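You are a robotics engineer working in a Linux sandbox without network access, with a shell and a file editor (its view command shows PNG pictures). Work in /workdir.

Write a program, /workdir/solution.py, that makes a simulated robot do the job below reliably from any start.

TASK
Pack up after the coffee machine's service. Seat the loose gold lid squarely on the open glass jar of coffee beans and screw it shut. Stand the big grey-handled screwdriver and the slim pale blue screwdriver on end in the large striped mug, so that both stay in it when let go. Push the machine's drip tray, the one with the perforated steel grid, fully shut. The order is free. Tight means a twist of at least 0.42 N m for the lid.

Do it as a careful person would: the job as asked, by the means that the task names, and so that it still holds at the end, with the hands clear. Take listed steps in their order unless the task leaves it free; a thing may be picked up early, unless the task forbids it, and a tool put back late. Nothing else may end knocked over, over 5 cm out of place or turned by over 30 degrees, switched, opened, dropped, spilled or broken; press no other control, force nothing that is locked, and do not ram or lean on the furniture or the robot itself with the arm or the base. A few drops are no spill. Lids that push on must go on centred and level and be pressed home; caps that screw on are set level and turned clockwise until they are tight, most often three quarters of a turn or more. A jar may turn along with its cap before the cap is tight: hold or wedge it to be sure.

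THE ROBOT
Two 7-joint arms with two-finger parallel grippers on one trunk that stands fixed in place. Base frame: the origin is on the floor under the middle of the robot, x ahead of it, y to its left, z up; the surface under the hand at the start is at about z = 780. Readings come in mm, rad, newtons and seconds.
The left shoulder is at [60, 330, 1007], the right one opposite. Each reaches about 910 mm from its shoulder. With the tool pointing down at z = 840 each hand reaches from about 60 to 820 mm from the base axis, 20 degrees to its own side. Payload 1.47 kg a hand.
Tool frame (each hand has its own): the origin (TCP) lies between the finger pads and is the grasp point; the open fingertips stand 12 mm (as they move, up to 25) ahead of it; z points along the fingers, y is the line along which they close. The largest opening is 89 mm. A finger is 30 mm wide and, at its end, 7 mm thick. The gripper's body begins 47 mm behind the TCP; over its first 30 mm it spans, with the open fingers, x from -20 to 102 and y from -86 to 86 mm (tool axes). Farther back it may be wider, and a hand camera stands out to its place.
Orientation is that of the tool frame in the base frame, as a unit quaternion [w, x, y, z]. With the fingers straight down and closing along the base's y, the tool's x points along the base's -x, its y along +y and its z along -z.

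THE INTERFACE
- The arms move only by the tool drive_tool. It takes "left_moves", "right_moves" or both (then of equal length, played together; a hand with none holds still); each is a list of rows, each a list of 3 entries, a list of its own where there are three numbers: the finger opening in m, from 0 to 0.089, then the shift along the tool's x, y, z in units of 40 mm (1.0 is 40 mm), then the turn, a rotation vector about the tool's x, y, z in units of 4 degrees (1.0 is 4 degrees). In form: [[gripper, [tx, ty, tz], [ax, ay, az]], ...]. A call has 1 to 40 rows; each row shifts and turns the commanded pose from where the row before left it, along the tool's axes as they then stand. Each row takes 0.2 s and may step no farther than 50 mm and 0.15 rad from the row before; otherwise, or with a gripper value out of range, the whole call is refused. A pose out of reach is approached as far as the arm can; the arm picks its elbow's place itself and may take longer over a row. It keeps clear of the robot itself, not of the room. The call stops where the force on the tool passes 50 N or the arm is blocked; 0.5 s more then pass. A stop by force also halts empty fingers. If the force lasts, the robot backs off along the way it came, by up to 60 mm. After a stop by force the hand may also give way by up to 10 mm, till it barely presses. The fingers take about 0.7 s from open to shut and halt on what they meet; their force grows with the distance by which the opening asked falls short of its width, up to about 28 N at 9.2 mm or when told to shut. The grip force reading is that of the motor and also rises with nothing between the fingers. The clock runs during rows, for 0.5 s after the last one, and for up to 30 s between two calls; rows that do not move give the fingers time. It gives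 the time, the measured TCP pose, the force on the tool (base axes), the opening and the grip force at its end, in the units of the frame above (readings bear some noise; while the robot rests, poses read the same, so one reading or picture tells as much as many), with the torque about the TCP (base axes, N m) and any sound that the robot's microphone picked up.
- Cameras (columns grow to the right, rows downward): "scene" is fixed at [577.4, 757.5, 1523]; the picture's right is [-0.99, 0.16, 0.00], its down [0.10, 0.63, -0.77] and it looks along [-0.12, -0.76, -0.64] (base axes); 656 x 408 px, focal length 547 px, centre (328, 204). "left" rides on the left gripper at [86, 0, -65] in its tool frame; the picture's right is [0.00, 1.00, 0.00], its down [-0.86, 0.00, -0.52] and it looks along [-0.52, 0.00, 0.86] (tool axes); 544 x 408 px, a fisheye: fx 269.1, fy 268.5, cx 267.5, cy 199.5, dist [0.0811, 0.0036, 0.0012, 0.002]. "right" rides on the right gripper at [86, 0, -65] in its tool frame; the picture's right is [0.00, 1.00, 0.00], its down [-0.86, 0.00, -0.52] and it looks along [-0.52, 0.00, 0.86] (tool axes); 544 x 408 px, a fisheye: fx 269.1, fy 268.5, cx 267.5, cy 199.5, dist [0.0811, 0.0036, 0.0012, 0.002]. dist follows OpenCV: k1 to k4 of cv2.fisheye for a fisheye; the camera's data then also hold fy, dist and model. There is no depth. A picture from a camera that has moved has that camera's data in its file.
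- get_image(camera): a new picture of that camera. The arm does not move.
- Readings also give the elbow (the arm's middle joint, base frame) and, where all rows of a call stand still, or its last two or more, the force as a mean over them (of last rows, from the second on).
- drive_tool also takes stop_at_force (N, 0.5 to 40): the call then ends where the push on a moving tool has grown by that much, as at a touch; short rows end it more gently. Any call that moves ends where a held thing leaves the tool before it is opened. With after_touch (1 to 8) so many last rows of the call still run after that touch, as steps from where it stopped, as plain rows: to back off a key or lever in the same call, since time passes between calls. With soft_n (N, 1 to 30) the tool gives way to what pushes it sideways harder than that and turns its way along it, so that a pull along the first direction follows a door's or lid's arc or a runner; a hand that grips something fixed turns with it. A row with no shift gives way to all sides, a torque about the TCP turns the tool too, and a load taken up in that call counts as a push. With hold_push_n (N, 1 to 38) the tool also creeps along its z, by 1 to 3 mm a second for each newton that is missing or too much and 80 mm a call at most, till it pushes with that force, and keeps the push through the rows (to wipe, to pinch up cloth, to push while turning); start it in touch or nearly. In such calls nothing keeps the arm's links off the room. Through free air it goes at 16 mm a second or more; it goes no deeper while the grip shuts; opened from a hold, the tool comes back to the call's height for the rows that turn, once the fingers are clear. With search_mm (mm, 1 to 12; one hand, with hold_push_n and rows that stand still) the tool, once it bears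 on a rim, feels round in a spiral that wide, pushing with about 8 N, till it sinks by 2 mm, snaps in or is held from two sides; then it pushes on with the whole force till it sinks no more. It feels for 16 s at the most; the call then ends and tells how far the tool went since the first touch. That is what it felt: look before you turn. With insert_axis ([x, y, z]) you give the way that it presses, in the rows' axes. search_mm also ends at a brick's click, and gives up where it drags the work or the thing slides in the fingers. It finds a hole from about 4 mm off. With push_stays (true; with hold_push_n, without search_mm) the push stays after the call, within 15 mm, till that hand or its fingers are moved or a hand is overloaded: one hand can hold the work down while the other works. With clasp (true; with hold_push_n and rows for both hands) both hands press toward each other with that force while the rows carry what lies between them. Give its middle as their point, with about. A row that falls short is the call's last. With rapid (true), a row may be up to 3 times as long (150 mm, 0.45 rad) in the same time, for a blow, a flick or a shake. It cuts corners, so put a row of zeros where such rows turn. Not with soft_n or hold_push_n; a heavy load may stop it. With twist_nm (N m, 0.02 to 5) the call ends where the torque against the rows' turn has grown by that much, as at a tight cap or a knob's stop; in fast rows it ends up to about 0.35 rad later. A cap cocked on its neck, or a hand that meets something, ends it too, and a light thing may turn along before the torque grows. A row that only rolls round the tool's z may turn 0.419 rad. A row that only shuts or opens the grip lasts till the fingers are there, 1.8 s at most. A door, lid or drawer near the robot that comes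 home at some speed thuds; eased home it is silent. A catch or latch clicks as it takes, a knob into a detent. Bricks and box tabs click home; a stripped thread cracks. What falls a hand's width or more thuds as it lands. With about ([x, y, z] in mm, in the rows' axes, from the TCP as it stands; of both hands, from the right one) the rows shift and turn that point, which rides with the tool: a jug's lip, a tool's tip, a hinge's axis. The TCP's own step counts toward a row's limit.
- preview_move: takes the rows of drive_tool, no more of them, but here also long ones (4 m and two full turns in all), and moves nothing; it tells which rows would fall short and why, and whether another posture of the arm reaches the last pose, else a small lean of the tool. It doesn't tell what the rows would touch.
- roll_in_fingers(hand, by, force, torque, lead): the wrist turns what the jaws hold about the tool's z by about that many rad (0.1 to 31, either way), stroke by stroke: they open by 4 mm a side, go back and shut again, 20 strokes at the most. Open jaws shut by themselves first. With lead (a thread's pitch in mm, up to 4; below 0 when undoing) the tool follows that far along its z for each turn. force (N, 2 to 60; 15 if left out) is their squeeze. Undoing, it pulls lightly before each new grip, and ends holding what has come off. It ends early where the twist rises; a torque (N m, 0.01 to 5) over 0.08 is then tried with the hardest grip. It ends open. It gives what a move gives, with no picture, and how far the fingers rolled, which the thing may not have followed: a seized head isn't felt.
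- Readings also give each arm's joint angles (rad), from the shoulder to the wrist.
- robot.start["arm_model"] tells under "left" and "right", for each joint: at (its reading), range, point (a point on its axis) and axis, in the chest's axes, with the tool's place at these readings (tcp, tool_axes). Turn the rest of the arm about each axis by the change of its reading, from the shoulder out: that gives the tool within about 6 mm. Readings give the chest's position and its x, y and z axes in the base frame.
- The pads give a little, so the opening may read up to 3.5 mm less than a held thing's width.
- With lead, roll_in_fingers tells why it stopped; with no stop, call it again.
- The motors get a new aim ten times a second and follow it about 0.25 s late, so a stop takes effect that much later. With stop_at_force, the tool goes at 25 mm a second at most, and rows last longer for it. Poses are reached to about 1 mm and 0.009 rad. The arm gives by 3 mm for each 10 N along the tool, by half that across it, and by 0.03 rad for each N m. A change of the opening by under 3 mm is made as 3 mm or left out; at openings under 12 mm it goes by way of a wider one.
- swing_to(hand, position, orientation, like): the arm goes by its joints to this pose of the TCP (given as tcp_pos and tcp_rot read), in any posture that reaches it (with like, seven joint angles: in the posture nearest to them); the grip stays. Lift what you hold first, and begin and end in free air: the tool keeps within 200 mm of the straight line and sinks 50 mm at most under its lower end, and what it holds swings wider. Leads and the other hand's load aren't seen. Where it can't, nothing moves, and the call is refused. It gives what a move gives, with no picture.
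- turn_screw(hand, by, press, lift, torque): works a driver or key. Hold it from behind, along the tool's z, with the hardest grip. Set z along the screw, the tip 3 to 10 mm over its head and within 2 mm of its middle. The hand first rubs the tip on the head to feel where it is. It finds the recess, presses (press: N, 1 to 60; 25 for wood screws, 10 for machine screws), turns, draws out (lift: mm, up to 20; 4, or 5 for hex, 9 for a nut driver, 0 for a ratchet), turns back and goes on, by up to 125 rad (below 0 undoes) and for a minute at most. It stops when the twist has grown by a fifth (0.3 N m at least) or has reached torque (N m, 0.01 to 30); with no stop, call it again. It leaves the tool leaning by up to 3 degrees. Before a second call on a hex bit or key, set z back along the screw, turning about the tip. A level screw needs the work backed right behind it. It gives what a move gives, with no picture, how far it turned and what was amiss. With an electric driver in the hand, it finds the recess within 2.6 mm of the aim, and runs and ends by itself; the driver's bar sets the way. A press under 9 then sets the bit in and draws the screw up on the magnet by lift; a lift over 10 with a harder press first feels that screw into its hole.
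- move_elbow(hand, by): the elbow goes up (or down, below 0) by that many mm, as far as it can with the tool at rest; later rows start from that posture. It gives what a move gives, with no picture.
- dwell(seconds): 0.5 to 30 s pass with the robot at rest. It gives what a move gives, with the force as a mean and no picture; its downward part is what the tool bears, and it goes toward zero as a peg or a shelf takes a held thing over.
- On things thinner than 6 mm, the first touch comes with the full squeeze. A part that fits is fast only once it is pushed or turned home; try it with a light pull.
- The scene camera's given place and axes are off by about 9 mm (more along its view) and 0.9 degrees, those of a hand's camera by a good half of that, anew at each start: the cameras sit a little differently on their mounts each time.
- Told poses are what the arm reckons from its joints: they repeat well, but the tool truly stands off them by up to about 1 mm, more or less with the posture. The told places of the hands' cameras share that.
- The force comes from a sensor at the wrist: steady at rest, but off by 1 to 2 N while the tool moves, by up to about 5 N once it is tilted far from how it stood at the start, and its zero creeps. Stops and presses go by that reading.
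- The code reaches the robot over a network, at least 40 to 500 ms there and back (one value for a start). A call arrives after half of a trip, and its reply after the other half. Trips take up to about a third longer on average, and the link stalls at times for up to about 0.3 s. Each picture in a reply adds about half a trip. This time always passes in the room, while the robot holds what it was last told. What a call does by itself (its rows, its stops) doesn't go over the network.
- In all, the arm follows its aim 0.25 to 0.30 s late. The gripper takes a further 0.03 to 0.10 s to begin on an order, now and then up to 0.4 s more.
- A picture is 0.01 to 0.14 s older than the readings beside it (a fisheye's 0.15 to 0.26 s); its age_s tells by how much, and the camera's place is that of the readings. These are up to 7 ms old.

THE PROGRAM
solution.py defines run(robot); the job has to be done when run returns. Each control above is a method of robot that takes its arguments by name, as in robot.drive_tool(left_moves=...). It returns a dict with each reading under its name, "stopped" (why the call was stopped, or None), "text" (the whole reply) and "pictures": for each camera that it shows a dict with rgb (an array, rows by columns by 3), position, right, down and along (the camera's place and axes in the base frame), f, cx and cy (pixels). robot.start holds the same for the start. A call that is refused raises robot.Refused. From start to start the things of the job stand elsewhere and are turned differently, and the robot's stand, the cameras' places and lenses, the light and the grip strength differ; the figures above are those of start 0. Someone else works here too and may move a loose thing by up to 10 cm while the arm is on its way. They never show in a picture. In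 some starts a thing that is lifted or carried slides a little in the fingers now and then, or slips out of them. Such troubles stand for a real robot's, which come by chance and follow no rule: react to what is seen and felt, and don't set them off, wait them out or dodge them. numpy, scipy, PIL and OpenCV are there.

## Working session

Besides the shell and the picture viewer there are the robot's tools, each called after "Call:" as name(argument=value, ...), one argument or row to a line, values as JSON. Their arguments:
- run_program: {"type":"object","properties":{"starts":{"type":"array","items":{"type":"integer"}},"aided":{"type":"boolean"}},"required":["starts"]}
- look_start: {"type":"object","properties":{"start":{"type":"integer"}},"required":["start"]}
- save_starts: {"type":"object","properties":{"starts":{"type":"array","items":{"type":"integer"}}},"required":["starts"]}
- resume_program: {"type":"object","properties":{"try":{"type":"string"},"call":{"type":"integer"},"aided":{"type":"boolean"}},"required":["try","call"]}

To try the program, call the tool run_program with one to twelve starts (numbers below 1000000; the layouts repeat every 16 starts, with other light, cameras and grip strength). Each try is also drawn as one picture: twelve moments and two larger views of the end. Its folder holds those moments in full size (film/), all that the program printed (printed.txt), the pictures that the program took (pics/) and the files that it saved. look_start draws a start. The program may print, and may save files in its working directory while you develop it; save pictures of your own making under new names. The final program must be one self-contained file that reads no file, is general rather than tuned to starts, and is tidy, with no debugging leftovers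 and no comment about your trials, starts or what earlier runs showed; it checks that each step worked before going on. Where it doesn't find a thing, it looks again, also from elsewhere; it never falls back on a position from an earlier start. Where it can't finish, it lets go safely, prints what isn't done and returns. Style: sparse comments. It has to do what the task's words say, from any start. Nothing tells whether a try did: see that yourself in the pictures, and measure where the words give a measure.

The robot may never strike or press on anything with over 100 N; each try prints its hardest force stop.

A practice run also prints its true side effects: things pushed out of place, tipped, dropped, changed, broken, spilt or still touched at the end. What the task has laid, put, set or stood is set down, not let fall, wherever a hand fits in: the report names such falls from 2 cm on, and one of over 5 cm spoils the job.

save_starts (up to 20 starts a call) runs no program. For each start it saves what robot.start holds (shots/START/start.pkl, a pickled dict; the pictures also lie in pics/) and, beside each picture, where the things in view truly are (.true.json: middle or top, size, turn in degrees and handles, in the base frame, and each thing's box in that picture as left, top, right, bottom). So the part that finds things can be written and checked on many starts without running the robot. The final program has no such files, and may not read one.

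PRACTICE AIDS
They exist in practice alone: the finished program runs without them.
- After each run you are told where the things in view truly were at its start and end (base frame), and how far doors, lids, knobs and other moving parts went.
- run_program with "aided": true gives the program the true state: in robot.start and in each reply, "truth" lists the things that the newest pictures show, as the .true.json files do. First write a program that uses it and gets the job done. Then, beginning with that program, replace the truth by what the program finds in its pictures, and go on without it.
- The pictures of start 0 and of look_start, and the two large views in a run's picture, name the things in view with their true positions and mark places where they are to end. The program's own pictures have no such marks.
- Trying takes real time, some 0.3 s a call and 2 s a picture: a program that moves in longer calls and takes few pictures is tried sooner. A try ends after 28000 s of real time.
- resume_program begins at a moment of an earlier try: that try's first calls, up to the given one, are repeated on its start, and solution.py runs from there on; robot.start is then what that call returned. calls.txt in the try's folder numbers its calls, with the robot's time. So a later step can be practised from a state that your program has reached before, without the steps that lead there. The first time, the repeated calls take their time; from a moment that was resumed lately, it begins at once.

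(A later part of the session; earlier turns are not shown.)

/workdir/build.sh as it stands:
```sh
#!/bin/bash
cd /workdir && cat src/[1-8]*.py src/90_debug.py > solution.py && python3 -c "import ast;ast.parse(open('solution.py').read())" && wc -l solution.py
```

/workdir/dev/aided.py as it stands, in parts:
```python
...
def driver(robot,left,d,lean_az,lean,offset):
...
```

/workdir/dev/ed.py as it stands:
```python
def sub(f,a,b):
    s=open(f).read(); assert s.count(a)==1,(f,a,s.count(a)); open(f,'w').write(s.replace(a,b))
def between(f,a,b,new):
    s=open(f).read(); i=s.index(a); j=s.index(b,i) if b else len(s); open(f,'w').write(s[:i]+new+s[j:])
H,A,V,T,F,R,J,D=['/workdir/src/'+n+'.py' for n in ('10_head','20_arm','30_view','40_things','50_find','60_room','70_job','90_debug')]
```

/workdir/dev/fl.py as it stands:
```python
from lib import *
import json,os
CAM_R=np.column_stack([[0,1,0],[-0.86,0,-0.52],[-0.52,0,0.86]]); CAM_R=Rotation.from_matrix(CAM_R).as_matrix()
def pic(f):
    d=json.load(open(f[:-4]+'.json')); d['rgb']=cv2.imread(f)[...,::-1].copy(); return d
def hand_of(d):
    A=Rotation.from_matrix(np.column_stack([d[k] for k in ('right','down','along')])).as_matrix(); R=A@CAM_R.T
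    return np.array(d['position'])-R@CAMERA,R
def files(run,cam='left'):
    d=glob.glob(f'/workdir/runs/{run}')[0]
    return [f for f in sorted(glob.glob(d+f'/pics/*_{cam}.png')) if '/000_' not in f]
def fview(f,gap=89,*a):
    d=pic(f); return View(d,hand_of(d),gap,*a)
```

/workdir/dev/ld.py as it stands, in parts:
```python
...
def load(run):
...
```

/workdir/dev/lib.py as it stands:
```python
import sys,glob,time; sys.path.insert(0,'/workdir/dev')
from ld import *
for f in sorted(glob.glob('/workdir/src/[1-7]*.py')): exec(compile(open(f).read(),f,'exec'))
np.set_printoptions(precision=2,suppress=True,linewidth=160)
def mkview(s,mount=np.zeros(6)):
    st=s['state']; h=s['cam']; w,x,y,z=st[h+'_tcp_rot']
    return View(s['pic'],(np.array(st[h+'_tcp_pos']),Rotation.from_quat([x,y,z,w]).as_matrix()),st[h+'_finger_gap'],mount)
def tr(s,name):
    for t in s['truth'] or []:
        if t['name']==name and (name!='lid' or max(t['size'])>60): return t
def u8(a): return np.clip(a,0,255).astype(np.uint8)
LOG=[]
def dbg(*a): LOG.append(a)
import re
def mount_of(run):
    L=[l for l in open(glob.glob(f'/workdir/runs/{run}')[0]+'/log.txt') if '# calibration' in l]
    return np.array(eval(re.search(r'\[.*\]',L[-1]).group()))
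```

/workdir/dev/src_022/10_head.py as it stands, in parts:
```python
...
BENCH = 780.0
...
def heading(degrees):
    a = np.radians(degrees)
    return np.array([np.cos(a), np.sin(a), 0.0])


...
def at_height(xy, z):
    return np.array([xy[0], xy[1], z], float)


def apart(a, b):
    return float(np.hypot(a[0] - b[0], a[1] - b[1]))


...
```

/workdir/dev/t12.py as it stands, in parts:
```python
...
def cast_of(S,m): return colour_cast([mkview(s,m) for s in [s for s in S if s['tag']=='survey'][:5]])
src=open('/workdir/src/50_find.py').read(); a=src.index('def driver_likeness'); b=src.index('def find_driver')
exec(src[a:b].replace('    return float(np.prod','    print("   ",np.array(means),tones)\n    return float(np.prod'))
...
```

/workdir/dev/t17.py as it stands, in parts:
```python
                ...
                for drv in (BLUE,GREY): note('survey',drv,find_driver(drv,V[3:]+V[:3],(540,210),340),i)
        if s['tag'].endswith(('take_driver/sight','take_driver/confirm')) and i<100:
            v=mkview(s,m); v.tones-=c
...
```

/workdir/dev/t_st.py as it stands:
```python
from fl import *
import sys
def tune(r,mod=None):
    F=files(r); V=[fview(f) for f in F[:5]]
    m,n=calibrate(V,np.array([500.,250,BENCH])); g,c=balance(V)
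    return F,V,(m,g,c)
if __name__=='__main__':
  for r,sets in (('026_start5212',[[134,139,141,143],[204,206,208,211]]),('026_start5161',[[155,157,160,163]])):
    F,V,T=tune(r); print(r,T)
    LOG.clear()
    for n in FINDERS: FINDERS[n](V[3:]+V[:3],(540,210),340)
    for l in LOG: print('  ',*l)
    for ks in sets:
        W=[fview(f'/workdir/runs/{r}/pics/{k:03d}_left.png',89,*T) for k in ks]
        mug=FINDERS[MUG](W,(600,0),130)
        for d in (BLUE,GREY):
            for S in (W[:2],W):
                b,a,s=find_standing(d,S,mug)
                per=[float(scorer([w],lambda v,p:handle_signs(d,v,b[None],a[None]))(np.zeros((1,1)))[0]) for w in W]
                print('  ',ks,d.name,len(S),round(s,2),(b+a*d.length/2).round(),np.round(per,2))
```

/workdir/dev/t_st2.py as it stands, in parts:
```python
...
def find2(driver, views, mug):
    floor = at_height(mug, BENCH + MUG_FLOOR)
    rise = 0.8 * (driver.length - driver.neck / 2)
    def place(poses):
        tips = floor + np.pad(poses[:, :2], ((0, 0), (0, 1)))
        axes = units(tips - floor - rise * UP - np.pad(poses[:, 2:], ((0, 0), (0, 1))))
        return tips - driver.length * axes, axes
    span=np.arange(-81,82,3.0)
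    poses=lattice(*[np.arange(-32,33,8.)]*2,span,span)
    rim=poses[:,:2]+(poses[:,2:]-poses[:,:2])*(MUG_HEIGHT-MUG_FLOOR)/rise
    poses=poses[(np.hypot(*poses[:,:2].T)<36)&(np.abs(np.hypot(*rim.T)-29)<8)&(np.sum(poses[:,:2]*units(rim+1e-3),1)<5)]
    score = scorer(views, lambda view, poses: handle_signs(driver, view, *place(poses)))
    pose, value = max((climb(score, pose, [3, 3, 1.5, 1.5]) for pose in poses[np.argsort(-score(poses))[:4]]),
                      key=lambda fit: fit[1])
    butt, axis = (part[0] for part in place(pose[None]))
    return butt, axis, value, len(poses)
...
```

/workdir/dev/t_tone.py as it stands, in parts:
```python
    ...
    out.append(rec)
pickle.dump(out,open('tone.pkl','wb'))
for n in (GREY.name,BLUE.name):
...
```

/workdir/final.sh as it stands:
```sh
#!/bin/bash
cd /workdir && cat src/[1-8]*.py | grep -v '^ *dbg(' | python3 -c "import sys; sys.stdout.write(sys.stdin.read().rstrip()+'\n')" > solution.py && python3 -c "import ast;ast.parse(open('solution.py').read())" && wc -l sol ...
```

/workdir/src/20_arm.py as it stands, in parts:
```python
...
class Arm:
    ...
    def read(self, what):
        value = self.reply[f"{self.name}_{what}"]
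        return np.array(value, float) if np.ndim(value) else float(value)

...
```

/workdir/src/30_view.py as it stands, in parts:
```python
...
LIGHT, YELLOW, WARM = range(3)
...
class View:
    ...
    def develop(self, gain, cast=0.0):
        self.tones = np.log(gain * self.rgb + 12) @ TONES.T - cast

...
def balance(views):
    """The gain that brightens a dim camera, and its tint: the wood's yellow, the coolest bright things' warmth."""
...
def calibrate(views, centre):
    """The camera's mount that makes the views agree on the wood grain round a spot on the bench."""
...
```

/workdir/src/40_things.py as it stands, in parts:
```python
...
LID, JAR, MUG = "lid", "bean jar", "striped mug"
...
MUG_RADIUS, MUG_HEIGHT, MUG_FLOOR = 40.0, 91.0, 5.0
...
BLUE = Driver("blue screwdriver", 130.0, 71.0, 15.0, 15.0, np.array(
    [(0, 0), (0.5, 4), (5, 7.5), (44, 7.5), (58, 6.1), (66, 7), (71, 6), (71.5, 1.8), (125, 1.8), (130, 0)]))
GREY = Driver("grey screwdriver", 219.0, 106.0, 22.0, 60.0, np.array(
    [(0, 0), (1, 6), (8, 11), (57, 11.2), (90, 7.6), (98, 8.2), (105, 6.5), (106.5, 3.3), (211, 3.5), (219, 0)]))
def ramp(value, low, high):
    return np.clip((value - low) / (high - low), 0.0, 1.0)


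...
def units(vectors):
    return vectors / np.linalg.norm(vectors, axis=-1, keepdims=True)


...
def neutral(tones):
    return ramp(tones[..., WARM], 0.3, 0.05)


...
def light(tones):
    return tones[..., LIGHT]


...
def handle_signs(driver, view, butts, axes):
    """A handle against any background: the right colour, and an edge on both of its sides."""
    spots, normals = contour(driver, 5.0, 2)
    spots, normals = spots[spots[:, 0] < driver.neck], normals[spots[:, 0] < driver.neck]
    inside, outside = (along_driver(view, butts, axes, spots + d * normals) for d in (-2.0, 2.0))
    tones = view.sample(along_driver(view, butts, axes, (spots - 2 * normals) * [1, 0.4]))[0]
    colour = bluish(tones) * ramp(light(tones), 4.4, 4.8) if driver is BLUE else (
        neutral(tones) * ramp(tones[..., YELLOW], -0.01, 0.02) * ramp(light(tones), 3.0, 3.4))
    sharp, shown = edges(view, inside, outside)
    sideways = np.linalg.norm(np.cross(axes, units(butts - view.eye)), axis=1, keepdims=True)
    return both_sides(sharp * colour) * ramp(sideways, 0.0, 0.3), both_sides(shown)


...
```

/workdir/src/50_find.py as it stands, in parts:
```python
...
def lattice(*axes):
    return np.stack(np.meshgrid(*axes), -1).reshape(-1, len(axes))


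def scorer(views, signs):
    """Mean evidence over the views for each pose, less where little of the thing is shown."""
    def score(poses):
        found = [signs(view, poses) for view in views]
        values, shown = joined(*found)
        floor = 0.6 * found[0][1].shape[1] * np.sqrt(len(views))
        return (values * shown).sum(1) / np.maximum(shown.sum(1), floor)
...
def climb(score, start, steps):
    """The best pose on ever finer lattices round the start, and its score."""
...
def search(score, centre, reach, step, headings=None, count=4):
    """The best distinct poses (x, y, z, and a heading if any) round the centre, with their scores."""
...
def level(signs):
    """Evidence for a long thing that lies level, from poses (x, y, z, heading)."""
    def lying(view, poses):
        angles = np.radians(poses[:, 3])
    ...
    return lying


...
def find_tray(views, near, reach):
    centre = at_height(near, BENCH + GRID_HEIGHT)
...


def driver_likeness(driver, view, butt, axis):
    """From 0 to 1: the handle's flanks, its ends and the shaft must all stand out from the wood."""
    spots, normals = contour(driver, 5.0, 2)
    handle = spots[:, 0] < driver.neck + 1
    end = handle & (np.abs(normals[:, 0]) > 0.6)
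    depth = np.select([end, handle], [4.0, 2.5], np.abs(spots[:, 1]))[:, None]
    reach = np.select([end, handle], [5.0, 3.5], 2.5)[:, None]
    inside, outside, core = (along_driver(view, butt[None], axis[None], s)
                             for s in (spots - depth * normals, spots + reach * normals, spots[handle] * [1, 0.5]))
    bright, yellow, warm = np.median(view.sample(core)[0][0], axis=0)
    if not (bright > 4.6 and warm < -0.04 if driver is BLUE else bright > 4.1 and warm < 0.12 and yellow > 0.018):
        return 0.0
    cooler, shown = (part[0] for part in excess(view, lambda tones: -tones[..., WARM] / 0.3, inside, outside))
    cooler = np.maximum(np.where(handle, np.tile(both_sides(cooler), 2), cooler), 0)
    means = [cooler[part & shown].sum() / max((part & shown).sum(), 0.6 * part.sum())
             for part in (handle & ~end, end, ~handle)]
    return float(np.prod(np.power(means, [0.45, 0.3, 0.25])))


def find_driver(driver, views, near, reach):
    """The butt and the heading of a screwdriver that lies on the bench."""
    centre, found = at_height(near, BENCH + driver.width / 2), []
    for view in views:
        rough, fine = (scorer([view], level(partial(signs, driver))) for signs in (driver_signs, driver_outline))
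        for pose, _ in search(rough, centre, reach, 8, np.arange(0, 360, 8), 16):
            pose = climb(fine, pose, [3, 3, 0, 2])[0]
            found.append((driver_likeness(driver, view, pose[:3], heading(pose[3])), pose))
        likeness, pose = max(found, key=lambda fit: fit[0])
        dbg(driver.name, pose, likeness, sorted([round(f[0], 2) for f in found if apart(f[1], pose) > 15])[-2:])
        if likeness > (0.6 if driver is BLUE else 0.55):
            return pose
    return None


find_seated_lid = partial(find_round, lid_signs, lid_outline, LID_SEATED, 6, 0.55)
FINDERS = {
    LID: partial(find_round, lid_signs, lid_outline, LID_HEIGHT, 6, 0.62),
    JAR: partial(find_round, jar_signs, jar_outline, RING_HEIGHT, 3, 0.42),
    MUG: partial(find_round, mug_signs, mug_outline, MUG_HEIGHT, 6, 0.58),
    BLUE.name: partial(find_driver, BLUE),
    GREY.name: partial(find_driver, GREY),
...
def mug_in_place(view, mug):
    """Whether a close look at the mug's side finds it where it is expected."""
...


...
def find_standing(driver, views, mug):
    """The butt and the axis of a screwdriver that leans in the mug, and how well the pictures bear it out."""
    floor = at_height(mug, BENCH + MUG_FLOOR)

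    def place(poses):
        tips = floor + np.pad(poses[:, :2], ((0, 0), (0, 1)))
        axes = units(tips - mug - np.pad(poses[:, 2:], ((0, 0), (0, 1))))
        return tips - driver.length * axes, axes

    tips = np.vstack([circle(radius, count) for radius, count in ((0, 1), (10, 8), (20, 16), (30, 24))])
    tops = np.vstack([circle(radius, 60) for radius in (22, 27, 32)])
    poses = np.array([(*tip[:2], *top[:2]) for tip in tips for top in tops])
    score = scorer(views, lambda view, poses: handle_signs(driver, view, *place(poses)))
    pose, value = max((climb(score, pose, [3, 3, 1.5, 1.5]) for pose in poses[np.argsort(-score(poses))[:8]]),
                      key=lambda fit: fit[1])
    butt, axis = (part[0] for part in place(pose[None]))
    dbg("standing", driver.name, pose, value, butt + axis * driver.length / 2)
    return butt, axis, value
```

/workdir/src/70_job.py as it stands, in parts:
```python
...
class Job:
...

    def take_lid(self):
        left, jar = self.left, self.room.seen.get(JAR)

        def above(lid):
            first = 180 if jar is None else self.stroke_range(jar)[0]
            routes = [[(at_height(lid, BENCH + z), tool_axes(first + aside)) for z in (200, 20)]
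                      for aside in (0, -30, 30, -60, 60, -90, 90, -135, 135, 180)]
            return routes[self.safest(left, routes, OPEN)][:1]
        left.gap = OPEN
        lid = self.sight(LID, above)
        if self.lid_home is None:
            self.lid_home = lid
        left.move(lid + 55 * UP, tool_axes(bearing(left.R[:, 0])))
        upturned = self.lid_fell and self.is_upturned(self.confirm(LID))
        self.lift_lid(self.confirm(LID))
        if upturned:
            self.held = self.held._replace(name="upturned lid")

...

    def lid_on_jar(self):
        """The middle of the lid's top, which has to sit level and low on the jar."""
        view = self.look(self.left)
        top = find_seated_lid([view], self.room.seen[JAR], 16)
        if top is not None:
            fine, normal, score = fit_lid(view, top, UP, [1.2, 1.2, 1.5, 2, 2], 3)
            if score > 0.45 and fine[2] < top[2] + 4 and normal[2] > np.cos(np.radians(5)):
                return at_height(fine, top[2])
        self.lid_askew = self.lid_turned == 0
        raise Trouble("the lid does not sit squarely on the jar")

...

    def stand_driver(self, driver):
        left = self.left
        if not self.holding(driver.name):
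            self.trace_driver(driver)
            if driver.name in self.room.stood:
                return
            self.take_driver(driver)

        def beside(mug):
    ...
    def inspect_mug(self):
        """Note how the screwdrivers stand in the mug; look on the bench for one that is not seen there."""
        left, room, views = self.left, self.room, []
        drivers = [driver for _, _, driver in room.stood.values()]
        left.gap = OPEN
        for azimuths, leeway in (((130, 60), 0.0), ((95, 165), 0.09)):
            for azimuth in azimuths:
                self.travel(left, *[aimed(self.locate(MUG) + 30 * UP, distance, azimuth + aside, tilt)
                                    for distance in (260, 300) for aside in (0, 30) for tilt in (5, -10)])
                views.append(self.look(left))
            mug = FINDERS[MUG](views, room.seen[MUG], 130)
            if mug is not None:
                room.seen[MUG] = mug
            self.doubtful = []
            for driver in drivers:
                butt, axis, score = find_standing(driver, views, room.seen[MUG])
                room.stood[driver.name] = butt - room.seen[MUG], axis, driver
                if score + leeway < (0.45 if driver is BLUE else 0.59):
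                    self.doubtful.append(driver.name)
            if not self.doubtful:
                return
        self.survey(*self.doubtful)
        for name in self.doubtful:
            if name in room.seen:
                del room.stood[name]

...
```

```bash
cd /workdir/dev && cat > e33.py <<'E'
from ed import *
sub(T,"neutral(tones) * ramp(tones[..., YELLOW], -0.01, 0.02) * ramp(light(tones), 3.0, 3.4))",
      "ramp(tones[..., WARM], 0.5, 0.25) * ramp(tones[..., YELLOW], -0.01, 0.02) * ramp(light(tones), 2.7, 3.1))")
between(F,"    floor = at_height(mug, BENCH + MUG_FLOOR)\n\n    def place(poses):","    score = scorer(views, lambda view, poses: handle_signs",
'''    floor, rise = at_height(mug, BENCH + MUG_FLOOR), 0.8 * (driver.length - driver.neck / 2)

    def place(poses):
        tips = np.pad(poses[:, :2], ((0, 0), (0, 1)))
        axes = units(tips - np.pad(poses[:, 2:], ((0, 0), (0, 1)), constant_values=rise))
        return floor + tips - driver.length * axes, axes

    # where the tip stands, and where the handle passes the height of rise; the shaft has to rest on the rim
    poses = lattice(*[np.arange(-32, 33, 8.0)] * 2, *[np.arange(-81, 82, 3.0)] * 2)
    tips, handles = np.hsplit(poses, 2)
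    rims = tips + (handles - tips) * (MUG_HEIGHT - MUG_FLOOR) / rise
    poses = poses[(np.hypot(*tips.T) < 36) & (np.abs(np.hypot(*rims.T) - 29) < 8) & (np.sum(tips * rims, 1) < 150)]
''')
sub(F,"poses[np.argsort(-score(poses))[:8]]","poses[np.argsort(-score(poses))[:4]]")
sub(J,"0.45 if driver is BLUE else 0.59","0.45 if driver is BLUE else 0.57")
E
python3 e33.py && cat > t_gate.py <<'E'
from t_st import *
import pickle
R={}
for r,both,fs,T,mug in pickle.load(open('st.pkl','rb'))[::3]:
    W=[fview(f,89,*T) for f in fs]
    for d in (BLUE,GREY): R.setdefault((d.name,both or d is BLUE),[]).append(find_standing(d,W,mug)[2])
for k,v in R.items(): print(k,np.min(v),np.max(v))
src=open('/workdir/src/50_find.py').read(); i=src.index('def driver_likeness'); j=src.index('def find_driver')
code=src[i:j]; a=code.index('    if not (bright'); b=code.index('    cooler, shown')
exec(code[:a]+'    TT.append((bright,yellow,warm))\n'+code[b:]); TT=[]
out=[]
TN={o['r']:o for o in pickle.load(open('tone.pkl','rb'))}
for r,o in TN.items():
    F=files(r); T=o['T']
    if os.path.exists(f'/workdir/runs/{r}/shots.pkl'):
        S=load(r); use=[(s['file'],s['state']['left_finger_gap'],s['tag'].split('/')[-1]) for s in S if s['cam']=='left' and ('take_driver/' in s['tag'])]
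    else: use=[]
    use=[(f,89,'survey') for f in F[2:4]]+use
    for f,gap,tag in use:
        v=fview(f,gap,*T)
        for d,b in ((GREY,(688.5,165)),(BLUE,(622.5,134))):
            b=np.array(b)+o['sh']
            rough, fine = (scorer([v], level(partial(signs, d))) for signs in (driver_signs, driver_outline))
            if tag=='survey' and (len(out)//16)%2==0 and f==F[3]: cands=search(rough,at_height((540,210),BENCH+d.width/2),340,8,np.arange(0,360,8),16)
            else: cands=search(rough,at_height(b,BENCH+d.width/2),16,8,np.arange(-16,24,8),1)
            for pose,_ in cands:
                pose=climb(fine,pose,[3,3,0,2])[0]; L=driver_likeness(d,v,pose[:3],heading(pose[3]))
                out.append((r,tag,d.name,apart(pose,b)<12,L,*TT[-1],*(pose-np.r_[o['sh'],0,0])))
pickle.dump(out,open('gate.pkl','wb'))
for d in (GREY,BLUE):
    for tag in ('survey','sight','confirm'):
        A=np.array([o[4:8] for o in out if o[2]==d.name and o[3] and o[1]==tag and o[4]>0.6])
        print(d.name,tag,len(A),'min',A.min(0).round(3).tolist(),'max',A.max(0).round(3).tolist())
    B=sorted([o for o in out if o[2]==d.name and not o[3] and o[1]=='survey'],key=lambda o:-o[4])
    seen=set()
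    for o in B:
        key=(round(o[8]/25),round(o[9]/25))
        if key in seen or o[4]<0.45: continue
        seen.add(key); print('   neg',np.array(o[4:]).round(3).tolist())
E
timeout 570 python3 t_gate.py
```

```text
('blue screwdriver', True) 0.5297191772413882 0.825048787029166
('grey screwdriver', False) 0.3891529022501065 0.48296450547730696
('grey screwdriver', True) 0.6429749715786713 0.7509382808437715
grey screwdriver survey 72 min [0.608, 4.74, 0.032, -0.084] max [0.917, 5.226, 0.065, -0.018]
grey screwdriver sight 23 min [0.609, 4.65, 0.032, -0.088] max [0.908, 4.981, 0.061, -0.056]
grey screwdriver confirm 21 min [0.763, 4.528, 0.043, -0.092] max [0.901, 4.902, 0.065, -0.043]
   neg [0.633, 3.784, 0.0, 0.004, 945.94, -100.38, 791.0, 178.92]
   neg [0.573, 5.074, 0.01, -0.082, 588.54, 126.1, 791.0, 11.8]
   neg [0.552, 5.108, 0.031, 0.102, 749.76, 88.86, 791.0, 188.08]
   neg [0.513, 5.067, 0.022, 0.087, 744.6, 87.12, 791.0, 187.6]
   neg [0.48, 4.935, -0.004, -0.073, 618.34, 133.44, 791.0, 10.44]
   neg [0.464, 4.89, 0.045, -0.07, 673.96, 166.6, 791.0, 2.12]
   neg [0.462, 4.949, 0.017, 0.025, 571.52, 124.3, 791.0, 10.52]
blue screwdriver survey 101 min [0.8, 5.115, -0.001, -0.198] max [0.975, 5.51, 0.035, -0.093]
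blue screwdriver sight 21 min [0.797, 5.165, 0.011, -0.197] max [0.902, 5.445, 0.034, -0.139]
blue screwdriver confirm 21 min [0.798, 5.117, 0.01, -0.193] max [0.94, 5.486, 0.029, -0.11]
   neg [0.603, 5.386, 0.018, -0.179, 691.24, 145.98, 787.5, 189.28]
   neg [0.583, 5.243, 0.005, -0.062, 864.98, 87.98, 787.5, 137.92]
   neg [0.525, 5.236, 0.006, -0.061, 811.14, 136.82, 787.5, 317.64]
   neg [0.506, 4.935, 0.052, -0.056, 727.86, 169.46, 787.5, 1.08]
   neg [0.485, 5.044, 0.005, -0.036, 812.06, 141.4, 787.5, 316.2]
```

```bash
cd /workdir/dev && sed -i 's/bright > 4.1 and warm < 0.12 and/bright > 4.1 and warm < 0.07 and/' ../src/50_find.py && cat > t_deg.py <<'E'
from fl import *
rng=np.random.default_rng(0)
def degrade(rgb,k,c=(1,1,1),noise=0):
    x=255*np.clip((rgb/255.)**2.2*k*np.array(c),0,1)**(1/2.2)
    return u8(x+rng.normal(size=x.shape)*noise+.5)
for r in ('023_start3','023_start210'):
    S=load(r); raw=[s['pic']['rgb'].copy() for s in S]
    for name,a in (('as is',(1,)),('1/10',(.1,(1,1,1),1.5)),('x2',(2,)),('x3.5',(3.5,)),('warm',(1,(1.35,1,.7))),('cool',(1,(.72,1,1.35))),('green',(1,(1,1.2,1)))):
        for s,im in zip(S,raw): s['pic']['rgb']=degrade(im,*a)
        V=[mkview(s) for s in S[2:7]]; LOG.clear()
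        m,n=calibrate(V,np.array([500.,250,BENCH])); g,c=balance(V); o=[f'n{n} g{g:.1f}']
        seen={k:FINDERS[k](V[3:]+V[:3],(540,210),340) for k in FINDERS}
        o+=[f"{l[1][:3]}{l[3]:.2f}" if l[0]=='round' else f"{l[0][:4]}{l[2]:.2f}" for l in LOG[1:]]; o.append('|')
        LOG.clear(); find_tray([mkview(S[0])],(430,-180),200); o.append(f'tray{LOG[0][2]:.2f}')
        drv=[BLUE.name,GREY.name]
        for s in S[7:]:
            t=s['tag']; v=mkview(s,m); v.develop(g,c); LOG.clear(); k=None
            if 'take_lid' in t and 'lift' not in t: k=LID
            elif t.endswith('seat_lid/sight'): k=JAR
            elif 'take_driver/' in t: k=drv[0]; drv=drv[1:] if 'confirm' in t else drv
            elif t.endswith('stand_driver/sight'): k=MUG
            elif 'lid_on_jar' in t and seen[JAR] is not None: find_seated_lid([v],seen[JAR],16); o.append(f'on{LOG[0][3]:.2f}')
            elif t.endswith('stand_driver') and seen[MUG] is not None: mug_in_place(v,seen[MUG]); o.append(f'st{LOG[0][2]:.2f}')
            if k and seen[k] is not None:
                FINDERS[k]([v],seen[k],16); l=LOG[0]; o.append(f"{l[1][:3]}{l[3]:.2f}" if l[0]=='round' else f"{l[0][:4]}{l[2]:.2f}")
        print(name.ljust(6),' '.join(o).replace('0.','.'),flush=True)
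E
timeout 570 python3 t_deg.py
```

```text
as is  n1245 g1.0 lid.98 jar.58 mug.83 blue.90 grey.79 | tray.97 lid1.00 lid1.00 jar.91 on.97 on.97 blue.80 blue.90 mug.84 st1.00 grey.85 grey.84 mug.79 st.75
1/10   n1218 g2.9 lid.89 jar.54 mug.83 blue.90 grey.79 | tray.93 lid1.00 lid1.00 jar.89 on.91 on.96 blue.82 blue.90 mug.83 st1.00 grey.84 grey.85 mug.80 st.81
x2     n1239 g1.0 lid.95 jar.61 mug.80 blue.91 grey.80 | tray.93 lid1.00 lid1.00 jar.86 on.96 on.83 blue.75 blue.90 mug.81 st1.00 grey.85 grey.86 mug.81 st.78
x3.5   n1177 g1.0 lid.92 jar.60 mug.76 blue.00 blue.00 blue.40 blue.40 blue.40 grey.33 grey.47 grey.47 grey.47 grey.47 | tray.91 lid1.00 lid1.00 jar.77 on.76 on.60 mug.75 st1.00 mug.74 st.80
warm   n1247 g1.0 lid.99 jar.58 mug.83 blue.89 grey.79 | tray.96 lid1.00 lid1.00 jar.93 on.98 on.98 blue.75 blue.85 mug.83 st1.00 grey.84 grey.84 mug.79 st.75
cool   n1243 g1.0 lid.96 jar.59 mug.83 blue.91 grey.80 | tray.96 lid1.00 lid1.00 jar.91 on.97 on.97 blue.84 blue.93 mug.84 st1.00 grey.85 grey.85 mug.80 st.77
green  n1247 g1.0 lid.98 jar.59 mug.83 blue.90 grey.79 | tray.96 lid1.00 lid1.00 jar.93 on.98 on.98 blue.80 blue.90 mug.83 st1.00 grey.85 grey.84 mug.79 st.75
as is  n1224 g1.0 lid.96 jar.71 mug.84 blue.86 grey.82 | tray1.00 lid1.00 lid1.00 jar.81 on.90 on.93 blue.81 blue.89 mug.83 st1.00 grey.84 grey.84 mug.79 st1.00
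1/10   n1179 g2.7 lid.89 jar.61 mug.84 blue.85 grey.81 | tray.98 lid1.00 lid.98 jar.82 on.93 on.93 blue.81 blue.89 mug.83 st1.00 grey.86 grey.85 mug.78 st1.00
x2     n1216 g1.0 lid.95 jar.74 mug.80 blue.86 grey.83 | tray.99 lid1.00 lid1.00 jar.81 on.78 on.77 blue.81 blue.89 mug.82 st1.00 grey.84 grey.84 mug.80 st1.00
x3.5   n1060 g1.0 lid.91 jar.71 mug.76 blue.46 blue.46 blue.46 blue.46 blue.46 grey.77 | tray.97 lid1.00 lid1.00 jar.64 on.62 on.60 mug.78 st.98 grey.73 grey.79 mug.77 st.99
warm   n1221 g1.0 lid.96 jar.71 mug.84 blue.85 grey.82 | tray1.00 lid1.00 lid1.00 jar.84 on.92 on.93 blue.77 blue.85 mug.83 st1.00 grey.84 grey.84 mug.79 st1.00
cool   n1222 g1.0 lid.96 jar.71 mug.84 blue.87 grey.83 | tray1.00 lid1.00 lid1.00 jar.82 on.89 on.92 blue.84 blue.91 mug.83 st1.00 grey.85 grey.84 mug.79 st1.00
green  n1225 g1.0 lid.96 jar.72 mug.83 blue.86 grey.82 | tray1.00 lid1.00 lid1.00 jar.82 on.92 on.93 blue.80 blue.88 mug.83 st1.00 grey.84 grey.84 mug.79 st1.00
```

```bash
cd /workdir && ./final.sh && awk 'length>120 {print FILENAME": "FNR": "length}' solution.py; ./build.sh
```

```text
1495 solution.py
1625 solution.py
```

Call:
run_program(
  starts=[5212,5161,7031,7015,7082,6064],
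)

```text
start 5212: the program ran to its end; ended at 269 s after 127 calls; force stops 0; side effects: none; picture: runs/033_start5212/film.png
truly, at the start (base frame, mm): bean jar middle [444.0, 348.0, 839.0], turned 91.0 degrees; grey screwdriver middle [799.0, 170.0, 791.0], turned -178.0 degrees; striped mug middle [586.0, -9.0, 825.0], turned -149.0 degrees; blue screwdriver middle [688.0, 144.0, 787.0], turned -172.0 degrees; drip tray middle [553.0, -213.0, 805.0], slid to 115.0 (shut 0.0, open 230.0); cup size dial middle [568.0, -125.0, 1056.0], turned to 0.0 degrees (shut 0.0, open 120.0); power key middle [566.0, -178.0, 1053.0], slid to -0.0 (shut 0.0, open 2.0); coffee key middle [565.0, -206.0, 1053.0], slid to -0.0 (shut 0.0, open 2.0); rinse key middle [566.0, -234.0, 1053.0], slid to -0.0 (shut 0.0, open 2.0); coffee spout middle [542.0, -206.0, 927.0], slid to 0.0 (shut 0.0, open 12.0); drip grid middle [460.0, -199.0, 813.0], turned 180.0 degrees; rail bracket middle [641.0, -268.0, 1057.0], slid to 0.0 (shut 0.0, open 8.0); grounds box middle [590.0, -224.0, 833.0], turned 180.0 degrees; lid middle [380.0, 170.0, 787.0], turned 180.0 degrees; brew unit middle [702.0, -252.0, 945.0], turned 180.0 degrees; coffee puck middle [616.0, -197.0, 796.0], turned 180.0 degrees
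truly, at the end (base frame, mm): bean jar middle [445.0, 349.0, 839.0], turned 90.0 degrees; grey screwdriver middle [630.0, 16.0, 872.0], turned 19.0 degrees; striped mug middle [587.0, -9.0, 825.0], turned -150.0 degrees; blue screwdriver middle [617.0, 2.0, 840.0], turned -64.0 degrees; drip tray middle [668.0, -213.0, 805.0], slid to -0.0 (shut 0.0, open 230.0); cup size dial middle [568.0, -125.0, 1056.0], turned to 0.0 degrees (shut 0.0, open 120.0); coffee spout middle [542.0, -206.0, 926.0], slid to 0.1 (shut 0.0, open 12.0); rail bracket middle [641.0, -268.0, 1057.0], slid to 0.0 (shut 0.0, open 8.0); coffee machine middle [744.0, -199.0, 942.0], turned 180.0 degrees; brew unit middle [702.0, -252.0, 945.0], turned 180.0 degrees; flat brush middle [659.0, 73.0, 784.0], turned -170.0 degrees; drip grid middle [575.0, -199.0, 813.0], turned 180.0 degrees; service door middle [697.0, -301.0, 957.0], turned to 0.0 degrees (shut 0.0, open 100.0); old outlet valve middle [796.0, 16.0, 798.0], turned 180.0 degrees; grounds box middle [705.0, -224.0, 833.0], turned 180.0 degrees; bottle hopper middle [871.0, -250.0, 1113.0], turned 180.0 degrees
truly, parts that move: drip tray slides from 0 (shut) to 230 (open) mm: 115 at the start, -0 to 115 on the way, -0 at the end; cup size dial turns from 0 (shut) to 120 (open) degrees: 0 at the start, 0 to 0 on the way, 0 at the end; power key slides from 0 (shut) to 2 (open) mm: -0 at the start, -0 to -0 on the way, -0 at the end; coffee key slides from 0 (shut) to 2 (open) mm: -0 at the start, -0 to -0 on the way, -0 at the end; rinse key slides from 0 (shut) to 2 (open) mm: -0 at the start, -0 to -0 on the way, -0 at the end; coffee spout slides from 0 (shut) to 12 (open) mm: 0 at the start, 0 to 0.1 on the way, 0.1 at the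 end; rail bracket slides from 0 (shut) to 8 (open) mm: 0 at the start, 0 to 0 on the way, 0 at the end; service door turns from 0 (shut) to 100 (open) degrees: 0 at the start, 0 to 0 on the way, 0 at the end
all done
cpu 16.3

start 5161: the program ran to its end; ended at 247 s after 127 calls; force stops 0; side effects: none; picture: runs/033_start5161/film.png
truly, at the start (base frame, mm): bean jar middle [407.0, 328.0, 839.0], turned -5.0 degrees; grey screwdriver middle [799.0, 170.0, 791.0], turned -178.0 degrees; striped mug middle [586.0, -9.0, 825.0], turned -149.0 degrees; blue screwdriver middle [688.0, 144.0, 787.0], turned -172.0 degrees; drip tray middle [553.0, -213.0, 805.0], slid to 115.0 (shut 0.0, open 230.0); cup size dial middle [568.0, -125.0, 1056.0], turned to 0.0 degrees (shut 0.0, open 120.0); power key middle [566.0, -178.0, 1053.0], slid to -0.0 (shut 0.0, open 2.0); coffee key middle [565.0, -206.0, 1053.0], slid to -0.0 (shut 0.0, open 2.0); rinse key middle [566.0, -234.0, 1053.0], slid to -0.0 (shut 0.0, open 2.0); aroma dial middle [568.0, -285.0, 1053.0], turned to 0.0 degrees (shut 0.0, open 120.0); coffee spout middle [542.0, -206.0, 927.0], slid to 0.0 (shut 0.0, open 12.0); lid middle [380.0, 170.0, 787.0], turned 180.0 degrees; rail bracket middle [641.0, -268.0, 1057.0], slid to 0.0 (shut 0.0, open 8.0); drip grid middle [460.0, -199.0, 813.0], turned 180.0 degrees; torch switch middle [663.0, 285.0, 816.0], slid to -0.0 (shut 0.0, open 6.0); pocket torch middle [672.0, 289.0, 797.0], turned 20.0 degrees
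truly, at the end (base frame, mm): bean jar middle [408.0, 327.0, 839.0], turned -6.0 degrees; grey screwdriver middle [629.0, 16.0, 872.0], turned 18.0 degrees; striped mug middle [586.0, -9.0, 825.0], turned -149.0 degrees; blue screwdriver middle [607.0, -4.0, 839.0], turned -54.0 degrees; drip tray middle [668.0, -213.0, 805.0], slid to -0.0 (shut 0.0, open 230.0); cup size dial middle [568.0, -125.0, 1056.0], turned to 0.0 degrees (shut 0.0, open 120.0); coffee spout middle [542.0, -206.0, 926.0], slid to 0.1 (shut 0.0, open 12.0); flat brush middle [659.0, 73.0, 784.0], turned -170.0 degrees; front rail screw middle [630.0, -262.0, 1055.0], turned to 0.0 degrees (shut 0.0, open 720.0); coffee machine middle [744.0, -199.0, 942.0], turned 180.0 degrees; rail bracket middle [641.0, -268.0, 1057.0], slid to 0.0 (shut 0.0, open 8.0); old outlet valve middle [796.0, 16.0, 798.0], turned 180.0 degrees; brew unit middle [702.0, -252.0, 945.0], turned 180.0 degrees; drip grid middle [575.0, -199.0, 813.0], turned 180.0 degrees; torch switch middle [663.0, 285.0, 816.0], slid to -0.0 (shut 0.0, open 6.0); syringe middle [833.0, 117.0, 788.0], turned -41.0 degrees
truly, parts that move: drip tray slides from 0 (shut) to 230 (open) mm: 115 at the start, -0 to 115 on the way, -0 at the end; cup size dial turns from 0 (shut) to 120 (open) degrees: 0 at the start, 0 to 0 on the way, 0 at the end; power key slides from 0 (shut) to 2 (open) mm: -0 at the start, -0 to -0 on the way, -0 at the end; coffee key slides from 0 (shut) to 2 (open) mm: -0 at the start, -0 to -0 on the way, -0 at the end; rinse key slides from 0 (shut) to 2 (open) mm: -0 at the start, -0 to -0 on the way, -0 at the end; aroma dial turns from 0 (shut) to 120 (open) degrees: 0 at the start, 0 to 0 on the way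, 0 at the end; coffee spout slides from 0 (shut) to 12 (open) mm: 0 at the start, 0 to 0.1 on the way, 0.1 at the end; rail bracket slides from 0 (shut) to 8 (open) mm: 0 at the start, 0 to 0 on the way, 0 at the end
all done
cpu 17.6

start 7031: the program ran to its end; ended at 293 s after 128 calls; force stops 0; side effects: none; picture: runs/033_start7031/film.png
truly, at the start (base frame, mm): bean jar middle [442.0, 240.0, 839.0], turned 69.0 degrees; grey screwdriver middle [749.0, 170.0, 791.0], turned -178.0 degrees; striped mug middle [536.0, -9.0, 825.0], turned -149.0 degrees; blue screwdriver middle [638.0, 144.0, 787.0], turned -172.0 degrees; drip tray middle [503.0, -212.0, 805.0], slid to 115.0 (shut 0.0, open 230.0); cup size dial middle [518.0, -125.0, 1056.0], turned to 0.0 degrees (shut 0.0, open 120.0); power key middle [516.0, -178.0, 1053.0], slid to -0.0 (shut 0.0, open 2.0); coffee key middle [515.0, -206.0, 1053.0], slid to -0.0 (shut 0.0, open 2.0); rinse key middle [516.0, -234.0, 1053.0], slid to -0.0 (shut 0.0, open 2.0); aroma dial middle [518.0, -285.0, 1053.0], turned to 0.0 degrees (shut 0.0, open 120.0); coffee spout middle [492.0, -206.0, 927.0], slid to 0.0 (shut 0.0, open 12.0); lid middle [330.0, 170.0, 787.0], turned 180.0 degrees; drip grid middle [410.0, -199.0, 813.0], turned 180.0 degrees; brew unit middle [652.0, -252.0, 945.0], turned 180.0 degrees; grounds box middle [540.0, -224.0, 833.0], turned 180.0 degrees; coffee machine middle [694.0, -199.0, 942.0], turned 180.0 degrees
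truly, at the end (base frame, mm): bean jar middle [442.0, 239.0, 839.0], turned 68.0 degrees; grey screwdriver middle [578.0, 17.0, 872.0], turned 20.0 degrees; striped mug middle [536.0, -9.0, 825.0], turned -149.0 degrees; blue screwdriver middle [557.0, -2.0, 839.0], turned -42.0 degrees; drip tray middle [618.0, -213.0, 805.0], slid to -0.0 (shut 0.0, open 230.0); cup size dial middle [518.0, -125.0, 1056.0], turned to 0.0 degrees (shut 0.0, open 120.0); coffee spout middle [492.0, -206.0, 926.0], slid to 0.1 (shut 0.0, open 12.0); aroma dial middle [518.0, -285.0, 1053.0], turned to 0.0 degrees (shut 0.0, open 120.0); rail bracket middle [591.0, -268.0, 1057.0], slid to -0.0 (shut 0.0, open 8.0); flat brush middle [609.0, 73.0, 784.0], turned -170.0 degrees; lid middle [442.0, 239.0, 894.0], turned -51.0 degrees; coffee machine middle [694.0, -199.0, 942.0], turned 180.0 degrees; drip grid middle [525.0, -199.0, 813.0], turned 180.0 degrees; old outlet valve middle [746.0, 16.0, 798.0], turned 180.0 degrees; brew unit middle [652.0, -252.0, 945.0], turned 180.0 degrees; torch switch middle [613.0, 285.0, 816.0], slid to -0.0 (shut 0.0, open 6.0)
truly, parts that move: drip tray slides from 0 (shut) to 230 (open) mm: 115 at the start, -0 to 115 on the way, -0 at the end; cup size dial turns from 0 (shut) to 120 (open) degrees: 0 at the start, 0 to 0 on the way, 0 at the end; power key slides from 0 (shut) to 2 (open) mm: -0 at the start, -0 to -0 on the way, -0 at the end; coffee key slides from 0 (shut) to 2 (open) mm: -0 at the start, -0 to -0 on the way, -0 at the end; rinse key slides from 0 (shut) to 2 (open) mm: -0 at the start, -0 to -0 on the way, -0 at the end; aroma dial turns from 0 (shut) to 120 (open) degrees: 0 at the start, 0 to 0 on the way, 0 at the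 end; coffee spout slides from 0 (shut) to 12 (open) mm: 0 at the start, 0 to 0.1 on the way, 0.1 at the end; torch switch slides from 0 (shut) to 6 (open) mm: -0 at the start, -0 to -0 on the way, -0 at the end
all done
cpu 16.4

start 7015: the program ran to its end; ended at 275 s after 125 calls; force stops 0; side effects: none; picture: runs/033_start7015/film.png
truly, at the start (base frame, mm): bean jar middle [442.0, 240.0, 839.0], turned 69.0 degrees; grey screwdriver middle [749.0, 170.0, 791.0], turned -178.0 degrees; striped mug middle [536.0, -9.0, 825.0], turned -149.0 degrees; blue screwdriver middle [638.0, 144.0, 787.0], turned -172.0 degrees; drip tray middle [503.0, -212.0, 805.0], slid to 115.0 (shut 0.0, open 230.0); cup size dial middle [518.0, -125.0, 1056.0], turned to 0.0 degrees (shut 0.0, open 120.0); power key middle [516.0, -178.0, 1053.0], slid to -0.0 (shut 0.0, open 2.0); coffee key middle [515.0, -206.0, 1053.0], slid to -0.0 (shut 0.0, open 2.0); aroma dial middle [518.0, -285.0, 1053.0], turned to 0.0 degrees (shut 0.0, open 120.0); coffee spout middle [492.0, -206.0, 927.0], slid to 0.0 (shut 0.0, open 12.0); lid middle [750.0, 400.0, 933.0], turned -100.0 degrees; torch switch middle [613.0, 285.0, 816.0], slid to -0.0 (shut 0.0, open 6.0); espresso cup middle [580.0, 450.0, 808.0], turned -160.0 degrees; drip grid middle [410.0, -199.0, 813.0], turned 180.0 degrees; pocket torch middle [622.0, 289.0, 797.0], turned 20.0 degrees; brew unit middle [652.0, -252.0, 945.0], turned 180.0 degrees
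truly, at the end (base frame, mm): bean jar middle [440.0, 239.0, 839.0], turned 69.0 degrees; grey screwdriver middle [581.0, 11.0, 873.0], turned 3.0 degrees; striped mug middle [536.0, -9.0, 825.0], turned -149.0 degrees; blue screwdriver middle [556.0, -2.0, 838.0], turned -55.0 degrees; drip tray middle [618.0, -213.0, 805.0], slid to -0.0 (shut 0.0, open 230.0); cup size dial middle [518.0, -125.0, 1056.0], turned to 0.0 degrees (shut 0.0, open 120.0); coffee spout middle [492.0, -206.0, 926.0], slid to 0.1 (shut 0.0, open 12.0); rail bracket middle [591.0, -268.0, 1057.0], slid to -0.0 (shut 0.0, open 8.0); flat brush middle [609.0, 73.0, 784.0], turned -170.0 degrees; lid middle [440.0, 239.0, 894.0], turned -50.0 degrees; coffee machine middle [694.0, -199.0, 942.0], turned 180.0 degrees; drip grid middle [525.0, -199.0, 813.0], turned 180.0 degrees; old outlet valve middle [746.0, 16.0, 798.0], turned 180.0 degrees; brew unit middle [652.0, -252.0, 945.0], turned 180.0 degrees; torch switch middle [613.0, 285.0, 816.0], slid to -0.0 (shut 0.0, open 6.0); syringe middle [783.0, 117.0, 788.0], turned -41.0 degrees
truly, parts that move: drip tray slides from 0 (shut) to 230 (open) mm: 115 at the start, -0 to 115 on the way, -0 at the end; cup size dial turns from 0 (shut) to 120 (open) degrees: 0 at the start, 0 to 0 on the way, 0 at the end; power key slides from 0 (shut) to 2 (open) mm: -0 at the start, -0 to -0 on the way, -0 at the end; coffee key slides from 0 (shut) to 2 (open) mm: -0 at the start, -0 to -0 on the way, -0 at the end; aroma dial turns from 0 (shut) to 120 (open) degrees: 0 at the start, 0 to 0 on the way, 0 at the end; coffee spout slides from 0 (shut) to 12 (open) mm: 0 at the start, 0 to 0.1 on the way, 0.1 at the end; torch switch slides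 from 0 (shut) to 6 (open) mm: -0 at the start, -0 to -0 on the way, -0 at the end; service door turns from 0 (shut) to 100 (open) degrees: 0 at the start, 0 to 0 on the way, 0 at the end
all done
cpu 15.9

start 7082: the program ran to its end; ended at 240 s after 125 calls; force stops 0; side effects: none; picture: runs/033_start7082/film.png
truly, at the start (base frame, mm): bean jar middle [498.0, 406.0, 839.0], turned 179.0 degrees; grey screwdriver middle [799.0, 170.0, 791.0], turned -178.0 degrees; striped mug middle [586.0, -9.0, 825.0], turned -149.0 degrees; blue screwdriver middle [688.0, 144.0, 787.0], turned -172.0 degrees; drip tray middle [553.0, -213.0, 805.0], slid to 115.0 (shut 0.0, open 230.0); cup size dial middle [568.0, -125.0, 1056.0], turned to 0.0 degrees (shut 0.0, open 120.0); power key middle [566.0, -178.0, 1053.0], slid to -0.0 (shut 0.0, open 2.0); coffee key middle [565.0, -206.0, 1053.0], slid to -0.0 (shut 0.0, open 2.0); rinse key middle [566.0, -234.0, 1053.0], slid to -0.0 (shut 0.0, open 2.0); aroma dial middle [568.0, -285.0, 1053.0], turned to 0.0 degrees (shut 0.0, open 120.0); coffee spout middle [542.0, -206.0, 927.0], slid to 0.0 (shut 0.0, open 12.0); rail bracket middle [641.0, -268.0, 1057.0], slid to 0.0 (shut 0.0, open 8.0); lid middle [380.0, 170.0, 787.0], turned 180.0 degrees; drip grid middle [460.0, -199.0, 813.0], turned 180.0 degrees; grounds box middle [590.0, -224.0, 833.0], turned 180.0 degrees; brew unit middle [702.0, -252.0, 945.0], turned 180.0 degrees
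truly, at the end (base frame, mm): bean jar middle [497.0, 407.0, 839.0], turned 179.0 degrees; grey screwdriver middle [633.0, 3.0, 872.0], turned -5.0 degrees; striped mug middle [586.0, -9.0, 825.0], turned -149.0 degrees; blue screwdriver middle [606.0, -6.0, 840.0], turned -63.0 degrees; drip tray middle [668.0, -213.0, 805.0], slid to -0.0 (shut 0.0, open 230.0); cup size dial middle [568.0, -125.0, 1056.0], turned to 0.0 degrees (shut 0.0, open 120.0); coffee spout middle [542.0, -206.0, 926.0], slid to 0.1 (shut 0.0, open 12.0); flat brush middle [659.0, 73.0, 784.0], turned -170.0 degrees; coffee machine middle [744.0, -199.0, 942.0], turned 180.0 degrees; rail bracket middle [641.0, -268.0, 1057.0], slid to 0.0 (shut 0.0, open 8.0); old outlet valve middle [796.0, 16.0, 798.0], turned 180.0 degrees; brew unit middle [702.0, -252.0, 945.0], turned 180.0 degrees; drip grid middle [575.0, -199.0, 813.0], turned 180.0 degrees; torch switch middle [663.0, 285.0, 816.0], slid to -0.0 (shut 0.0, open 6.0); syringe middle [833.0, 117.0, 788.0], turned -41.0 degrees; service door middle [697.0, -301.0, 957.0], turned to 0.0 degrees (shut 0.0, open 100.0)
truly, parts that move: drip tray slides from 0 (shut) to 230 (open) mm: 115 at the start, -0 to 115 on the way, -0 at the end; cup size dial turns from 0 (shut) to 120 (open) degrees: 0 at the start, 0 to 0 on the way, 0 at the end; power key slides from 0 (shut) to 2 (open) mm: -0 at the start, -0 to -0 on the way, -0 at the end; coffee key slides from 0 (shut) to 2 (open) mm: -0 at the start, -0 to -0 on the way, -0 at the end; rinse key slides from 0 (shut) to 2 (open) mm: -0 at the start, -0 to -0 on the way, -0 at the end; aroma dial turns from 0 (shut) to 120 (open) degrees: 0 at the start, 0 to 0 on the way, 0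 at the end; coffee spout slides from 0 (shut) to 12 (open) mm: 0 at the start, 0 to 0.1 on the way, 0.1 at the end; rail bracket slides from 0 (shut) to 8 (open) mm: 0 at the start, 0 to 0 on the way, 0 at the end
all done
cpu 17.5

start 6064: the program ran to its end; ended at 240 s after 128 calls; force stops 0; side effects: none; picture: runs/033_start6064/film.png
truly, at the start (base frame, mm): bean jar middle [405.0, 309.0, 839.0], turned 6.0 degrees; grey screwdriver middle [799.0, 170.0, 791.0], turned -178.0 degrees; striped mug middle [586.0, -9.0, 825.0], turned -149.0 degrees; blue screwdriver middle [688.0, 144.0, 787.0], turned -172.0 degrees; drip tray middle [553.0, -213.0, 805.0], slid to 115.0 (shut 0.0, open 230.0); cup size dial middle [568.0, -125.0, 1056.0], turned to 0.0 degrees (shut 0.0, open 120.0); power key middle [566.0, -178.0, 1053.0], slid to -0.0 (shut 0.0, open 2.0); coffee key middle [565.0, -206.0, 1053.0], slid to -0.0 (shut 0.0, open 2.0); rinse key middle [566.0, -234.0, 1053.0], slid to -0.0 (shut 0.0, open 2.0); coffee spout middle [542.0, -206.0, 927.0], slid to 0.0 (shut 0.0, open 12.0); aroma dial middle [568.0, -285.0, 1053.0], turned to 0.0 degrees (shut 0.0, open 120.0); rail bracket middle [641.0, -268.0, 1057.0], slid to 0.0 (shut 0.0, open 8.0); drip grid middle [460.0, -199.0, 813.0], turned 180.0 degrees; lid middle [380.0, 170.0, 787.0], turned 180.0 degrees; grounds box middle [590.0, -224.0, 833.0], turned 180.0 degrees; brew unit middle [702.0, -252.0, 945.0], turned 180.0 degrees
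truly, at the end (base frame, mm): bean jar middle [405.0, 310.0, 839.0], turned 6.0 degrees; grey screwdriver middle [630.0, 15.0, 873.0], turned 12.0 degrees; striped mug middle [586.0, -9.0, 825.0], turned -149.0 degrees; blue screwdriver middle [606.0, -2.0, 838.0], turned -60.0 degrees; drip tray middle [668.0, -213.0, 805.0], slid to -0.0 (shut 0.0, open 230.0); cup size dial middle [568.0, -125.0, 1056.0], turned to 0.0 degrees (shut 0.0, open 120.0); power key middle [566.0, -178.0, 1053.0], slid to -0.0 (shut 0.0, open 2.0); coffee key middle [565.0, -206.0, 1053.0], slid to -0.0 (shut 0.0, open 2.0); coffee spout middle [542.0, -206.0, 926.0], slid to 0.1 (shut 0.0, open 12.0); aroma dial middle [568.0, -285.0, 1053.0], turned to 0.0 degrees (shut 0.0, open 120.0); flat brush middle [659.0, 73.0, 784.0], turned -170.0 degrees; coffee machine middle [744.0, -199.0, 942.0], turned 180.0 degrees; rail bracket middle [641.0, -268.0, 1057.0], slid to 0.0 (shut 0.0, open 8.0); old outlet valve middle [796.0, 16.0, 798.0], turned 180.0 degrees; brew unit middle [702.0, -252.0, 945.0], turned 180.0 degrees; drip grid middle [575.0, -199.0, 813.0], turned 180.0 degrees
truly, parts that move: drip tray slides from 0 (shut) to 230 (open) mm: 115 at the start, -0 to 115 on the way, -0 at the end; cup size dial turns from 0 (shut) to 120 (open) degrees: 0 at the start, 0 to 0 on the way, 0 at the end; power key slides from 0 (shut) to 2 (open) mm: -0 at the start, -0 to -0 on the way, -0 at the end; coffee key slides from 0 (shut) to 2 (open) mm: -0 at the start, -0 to -0 on the way, -0 at the end; rinse key slides from 0 (shut) to 2 (open) mm: -0 at the start, -0 to -0 on the way, -0 at the end; coffee spout slides from 0 (shut) to 12 (open) mm: 0 at the start, 0 to 0.1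 on the way, 0.1 at the end; aroma dial turns from 0 (shut) to 120 (open) degrees: 0 at the start, 0 to 0 on the way, 0 at the end; rail bracket slides from 0 (shut) to 8 (open) mm: 0 at the start, 0 to 0 on the way, 0 at the end
all done
cpu 17.8
```

```bash
cd /workdir && python3 dev/sm.py 027; grep -h "# cast" runs/027*/log.txt
```

```text
grep: runs/027*/log.txt: No such file or directory
```

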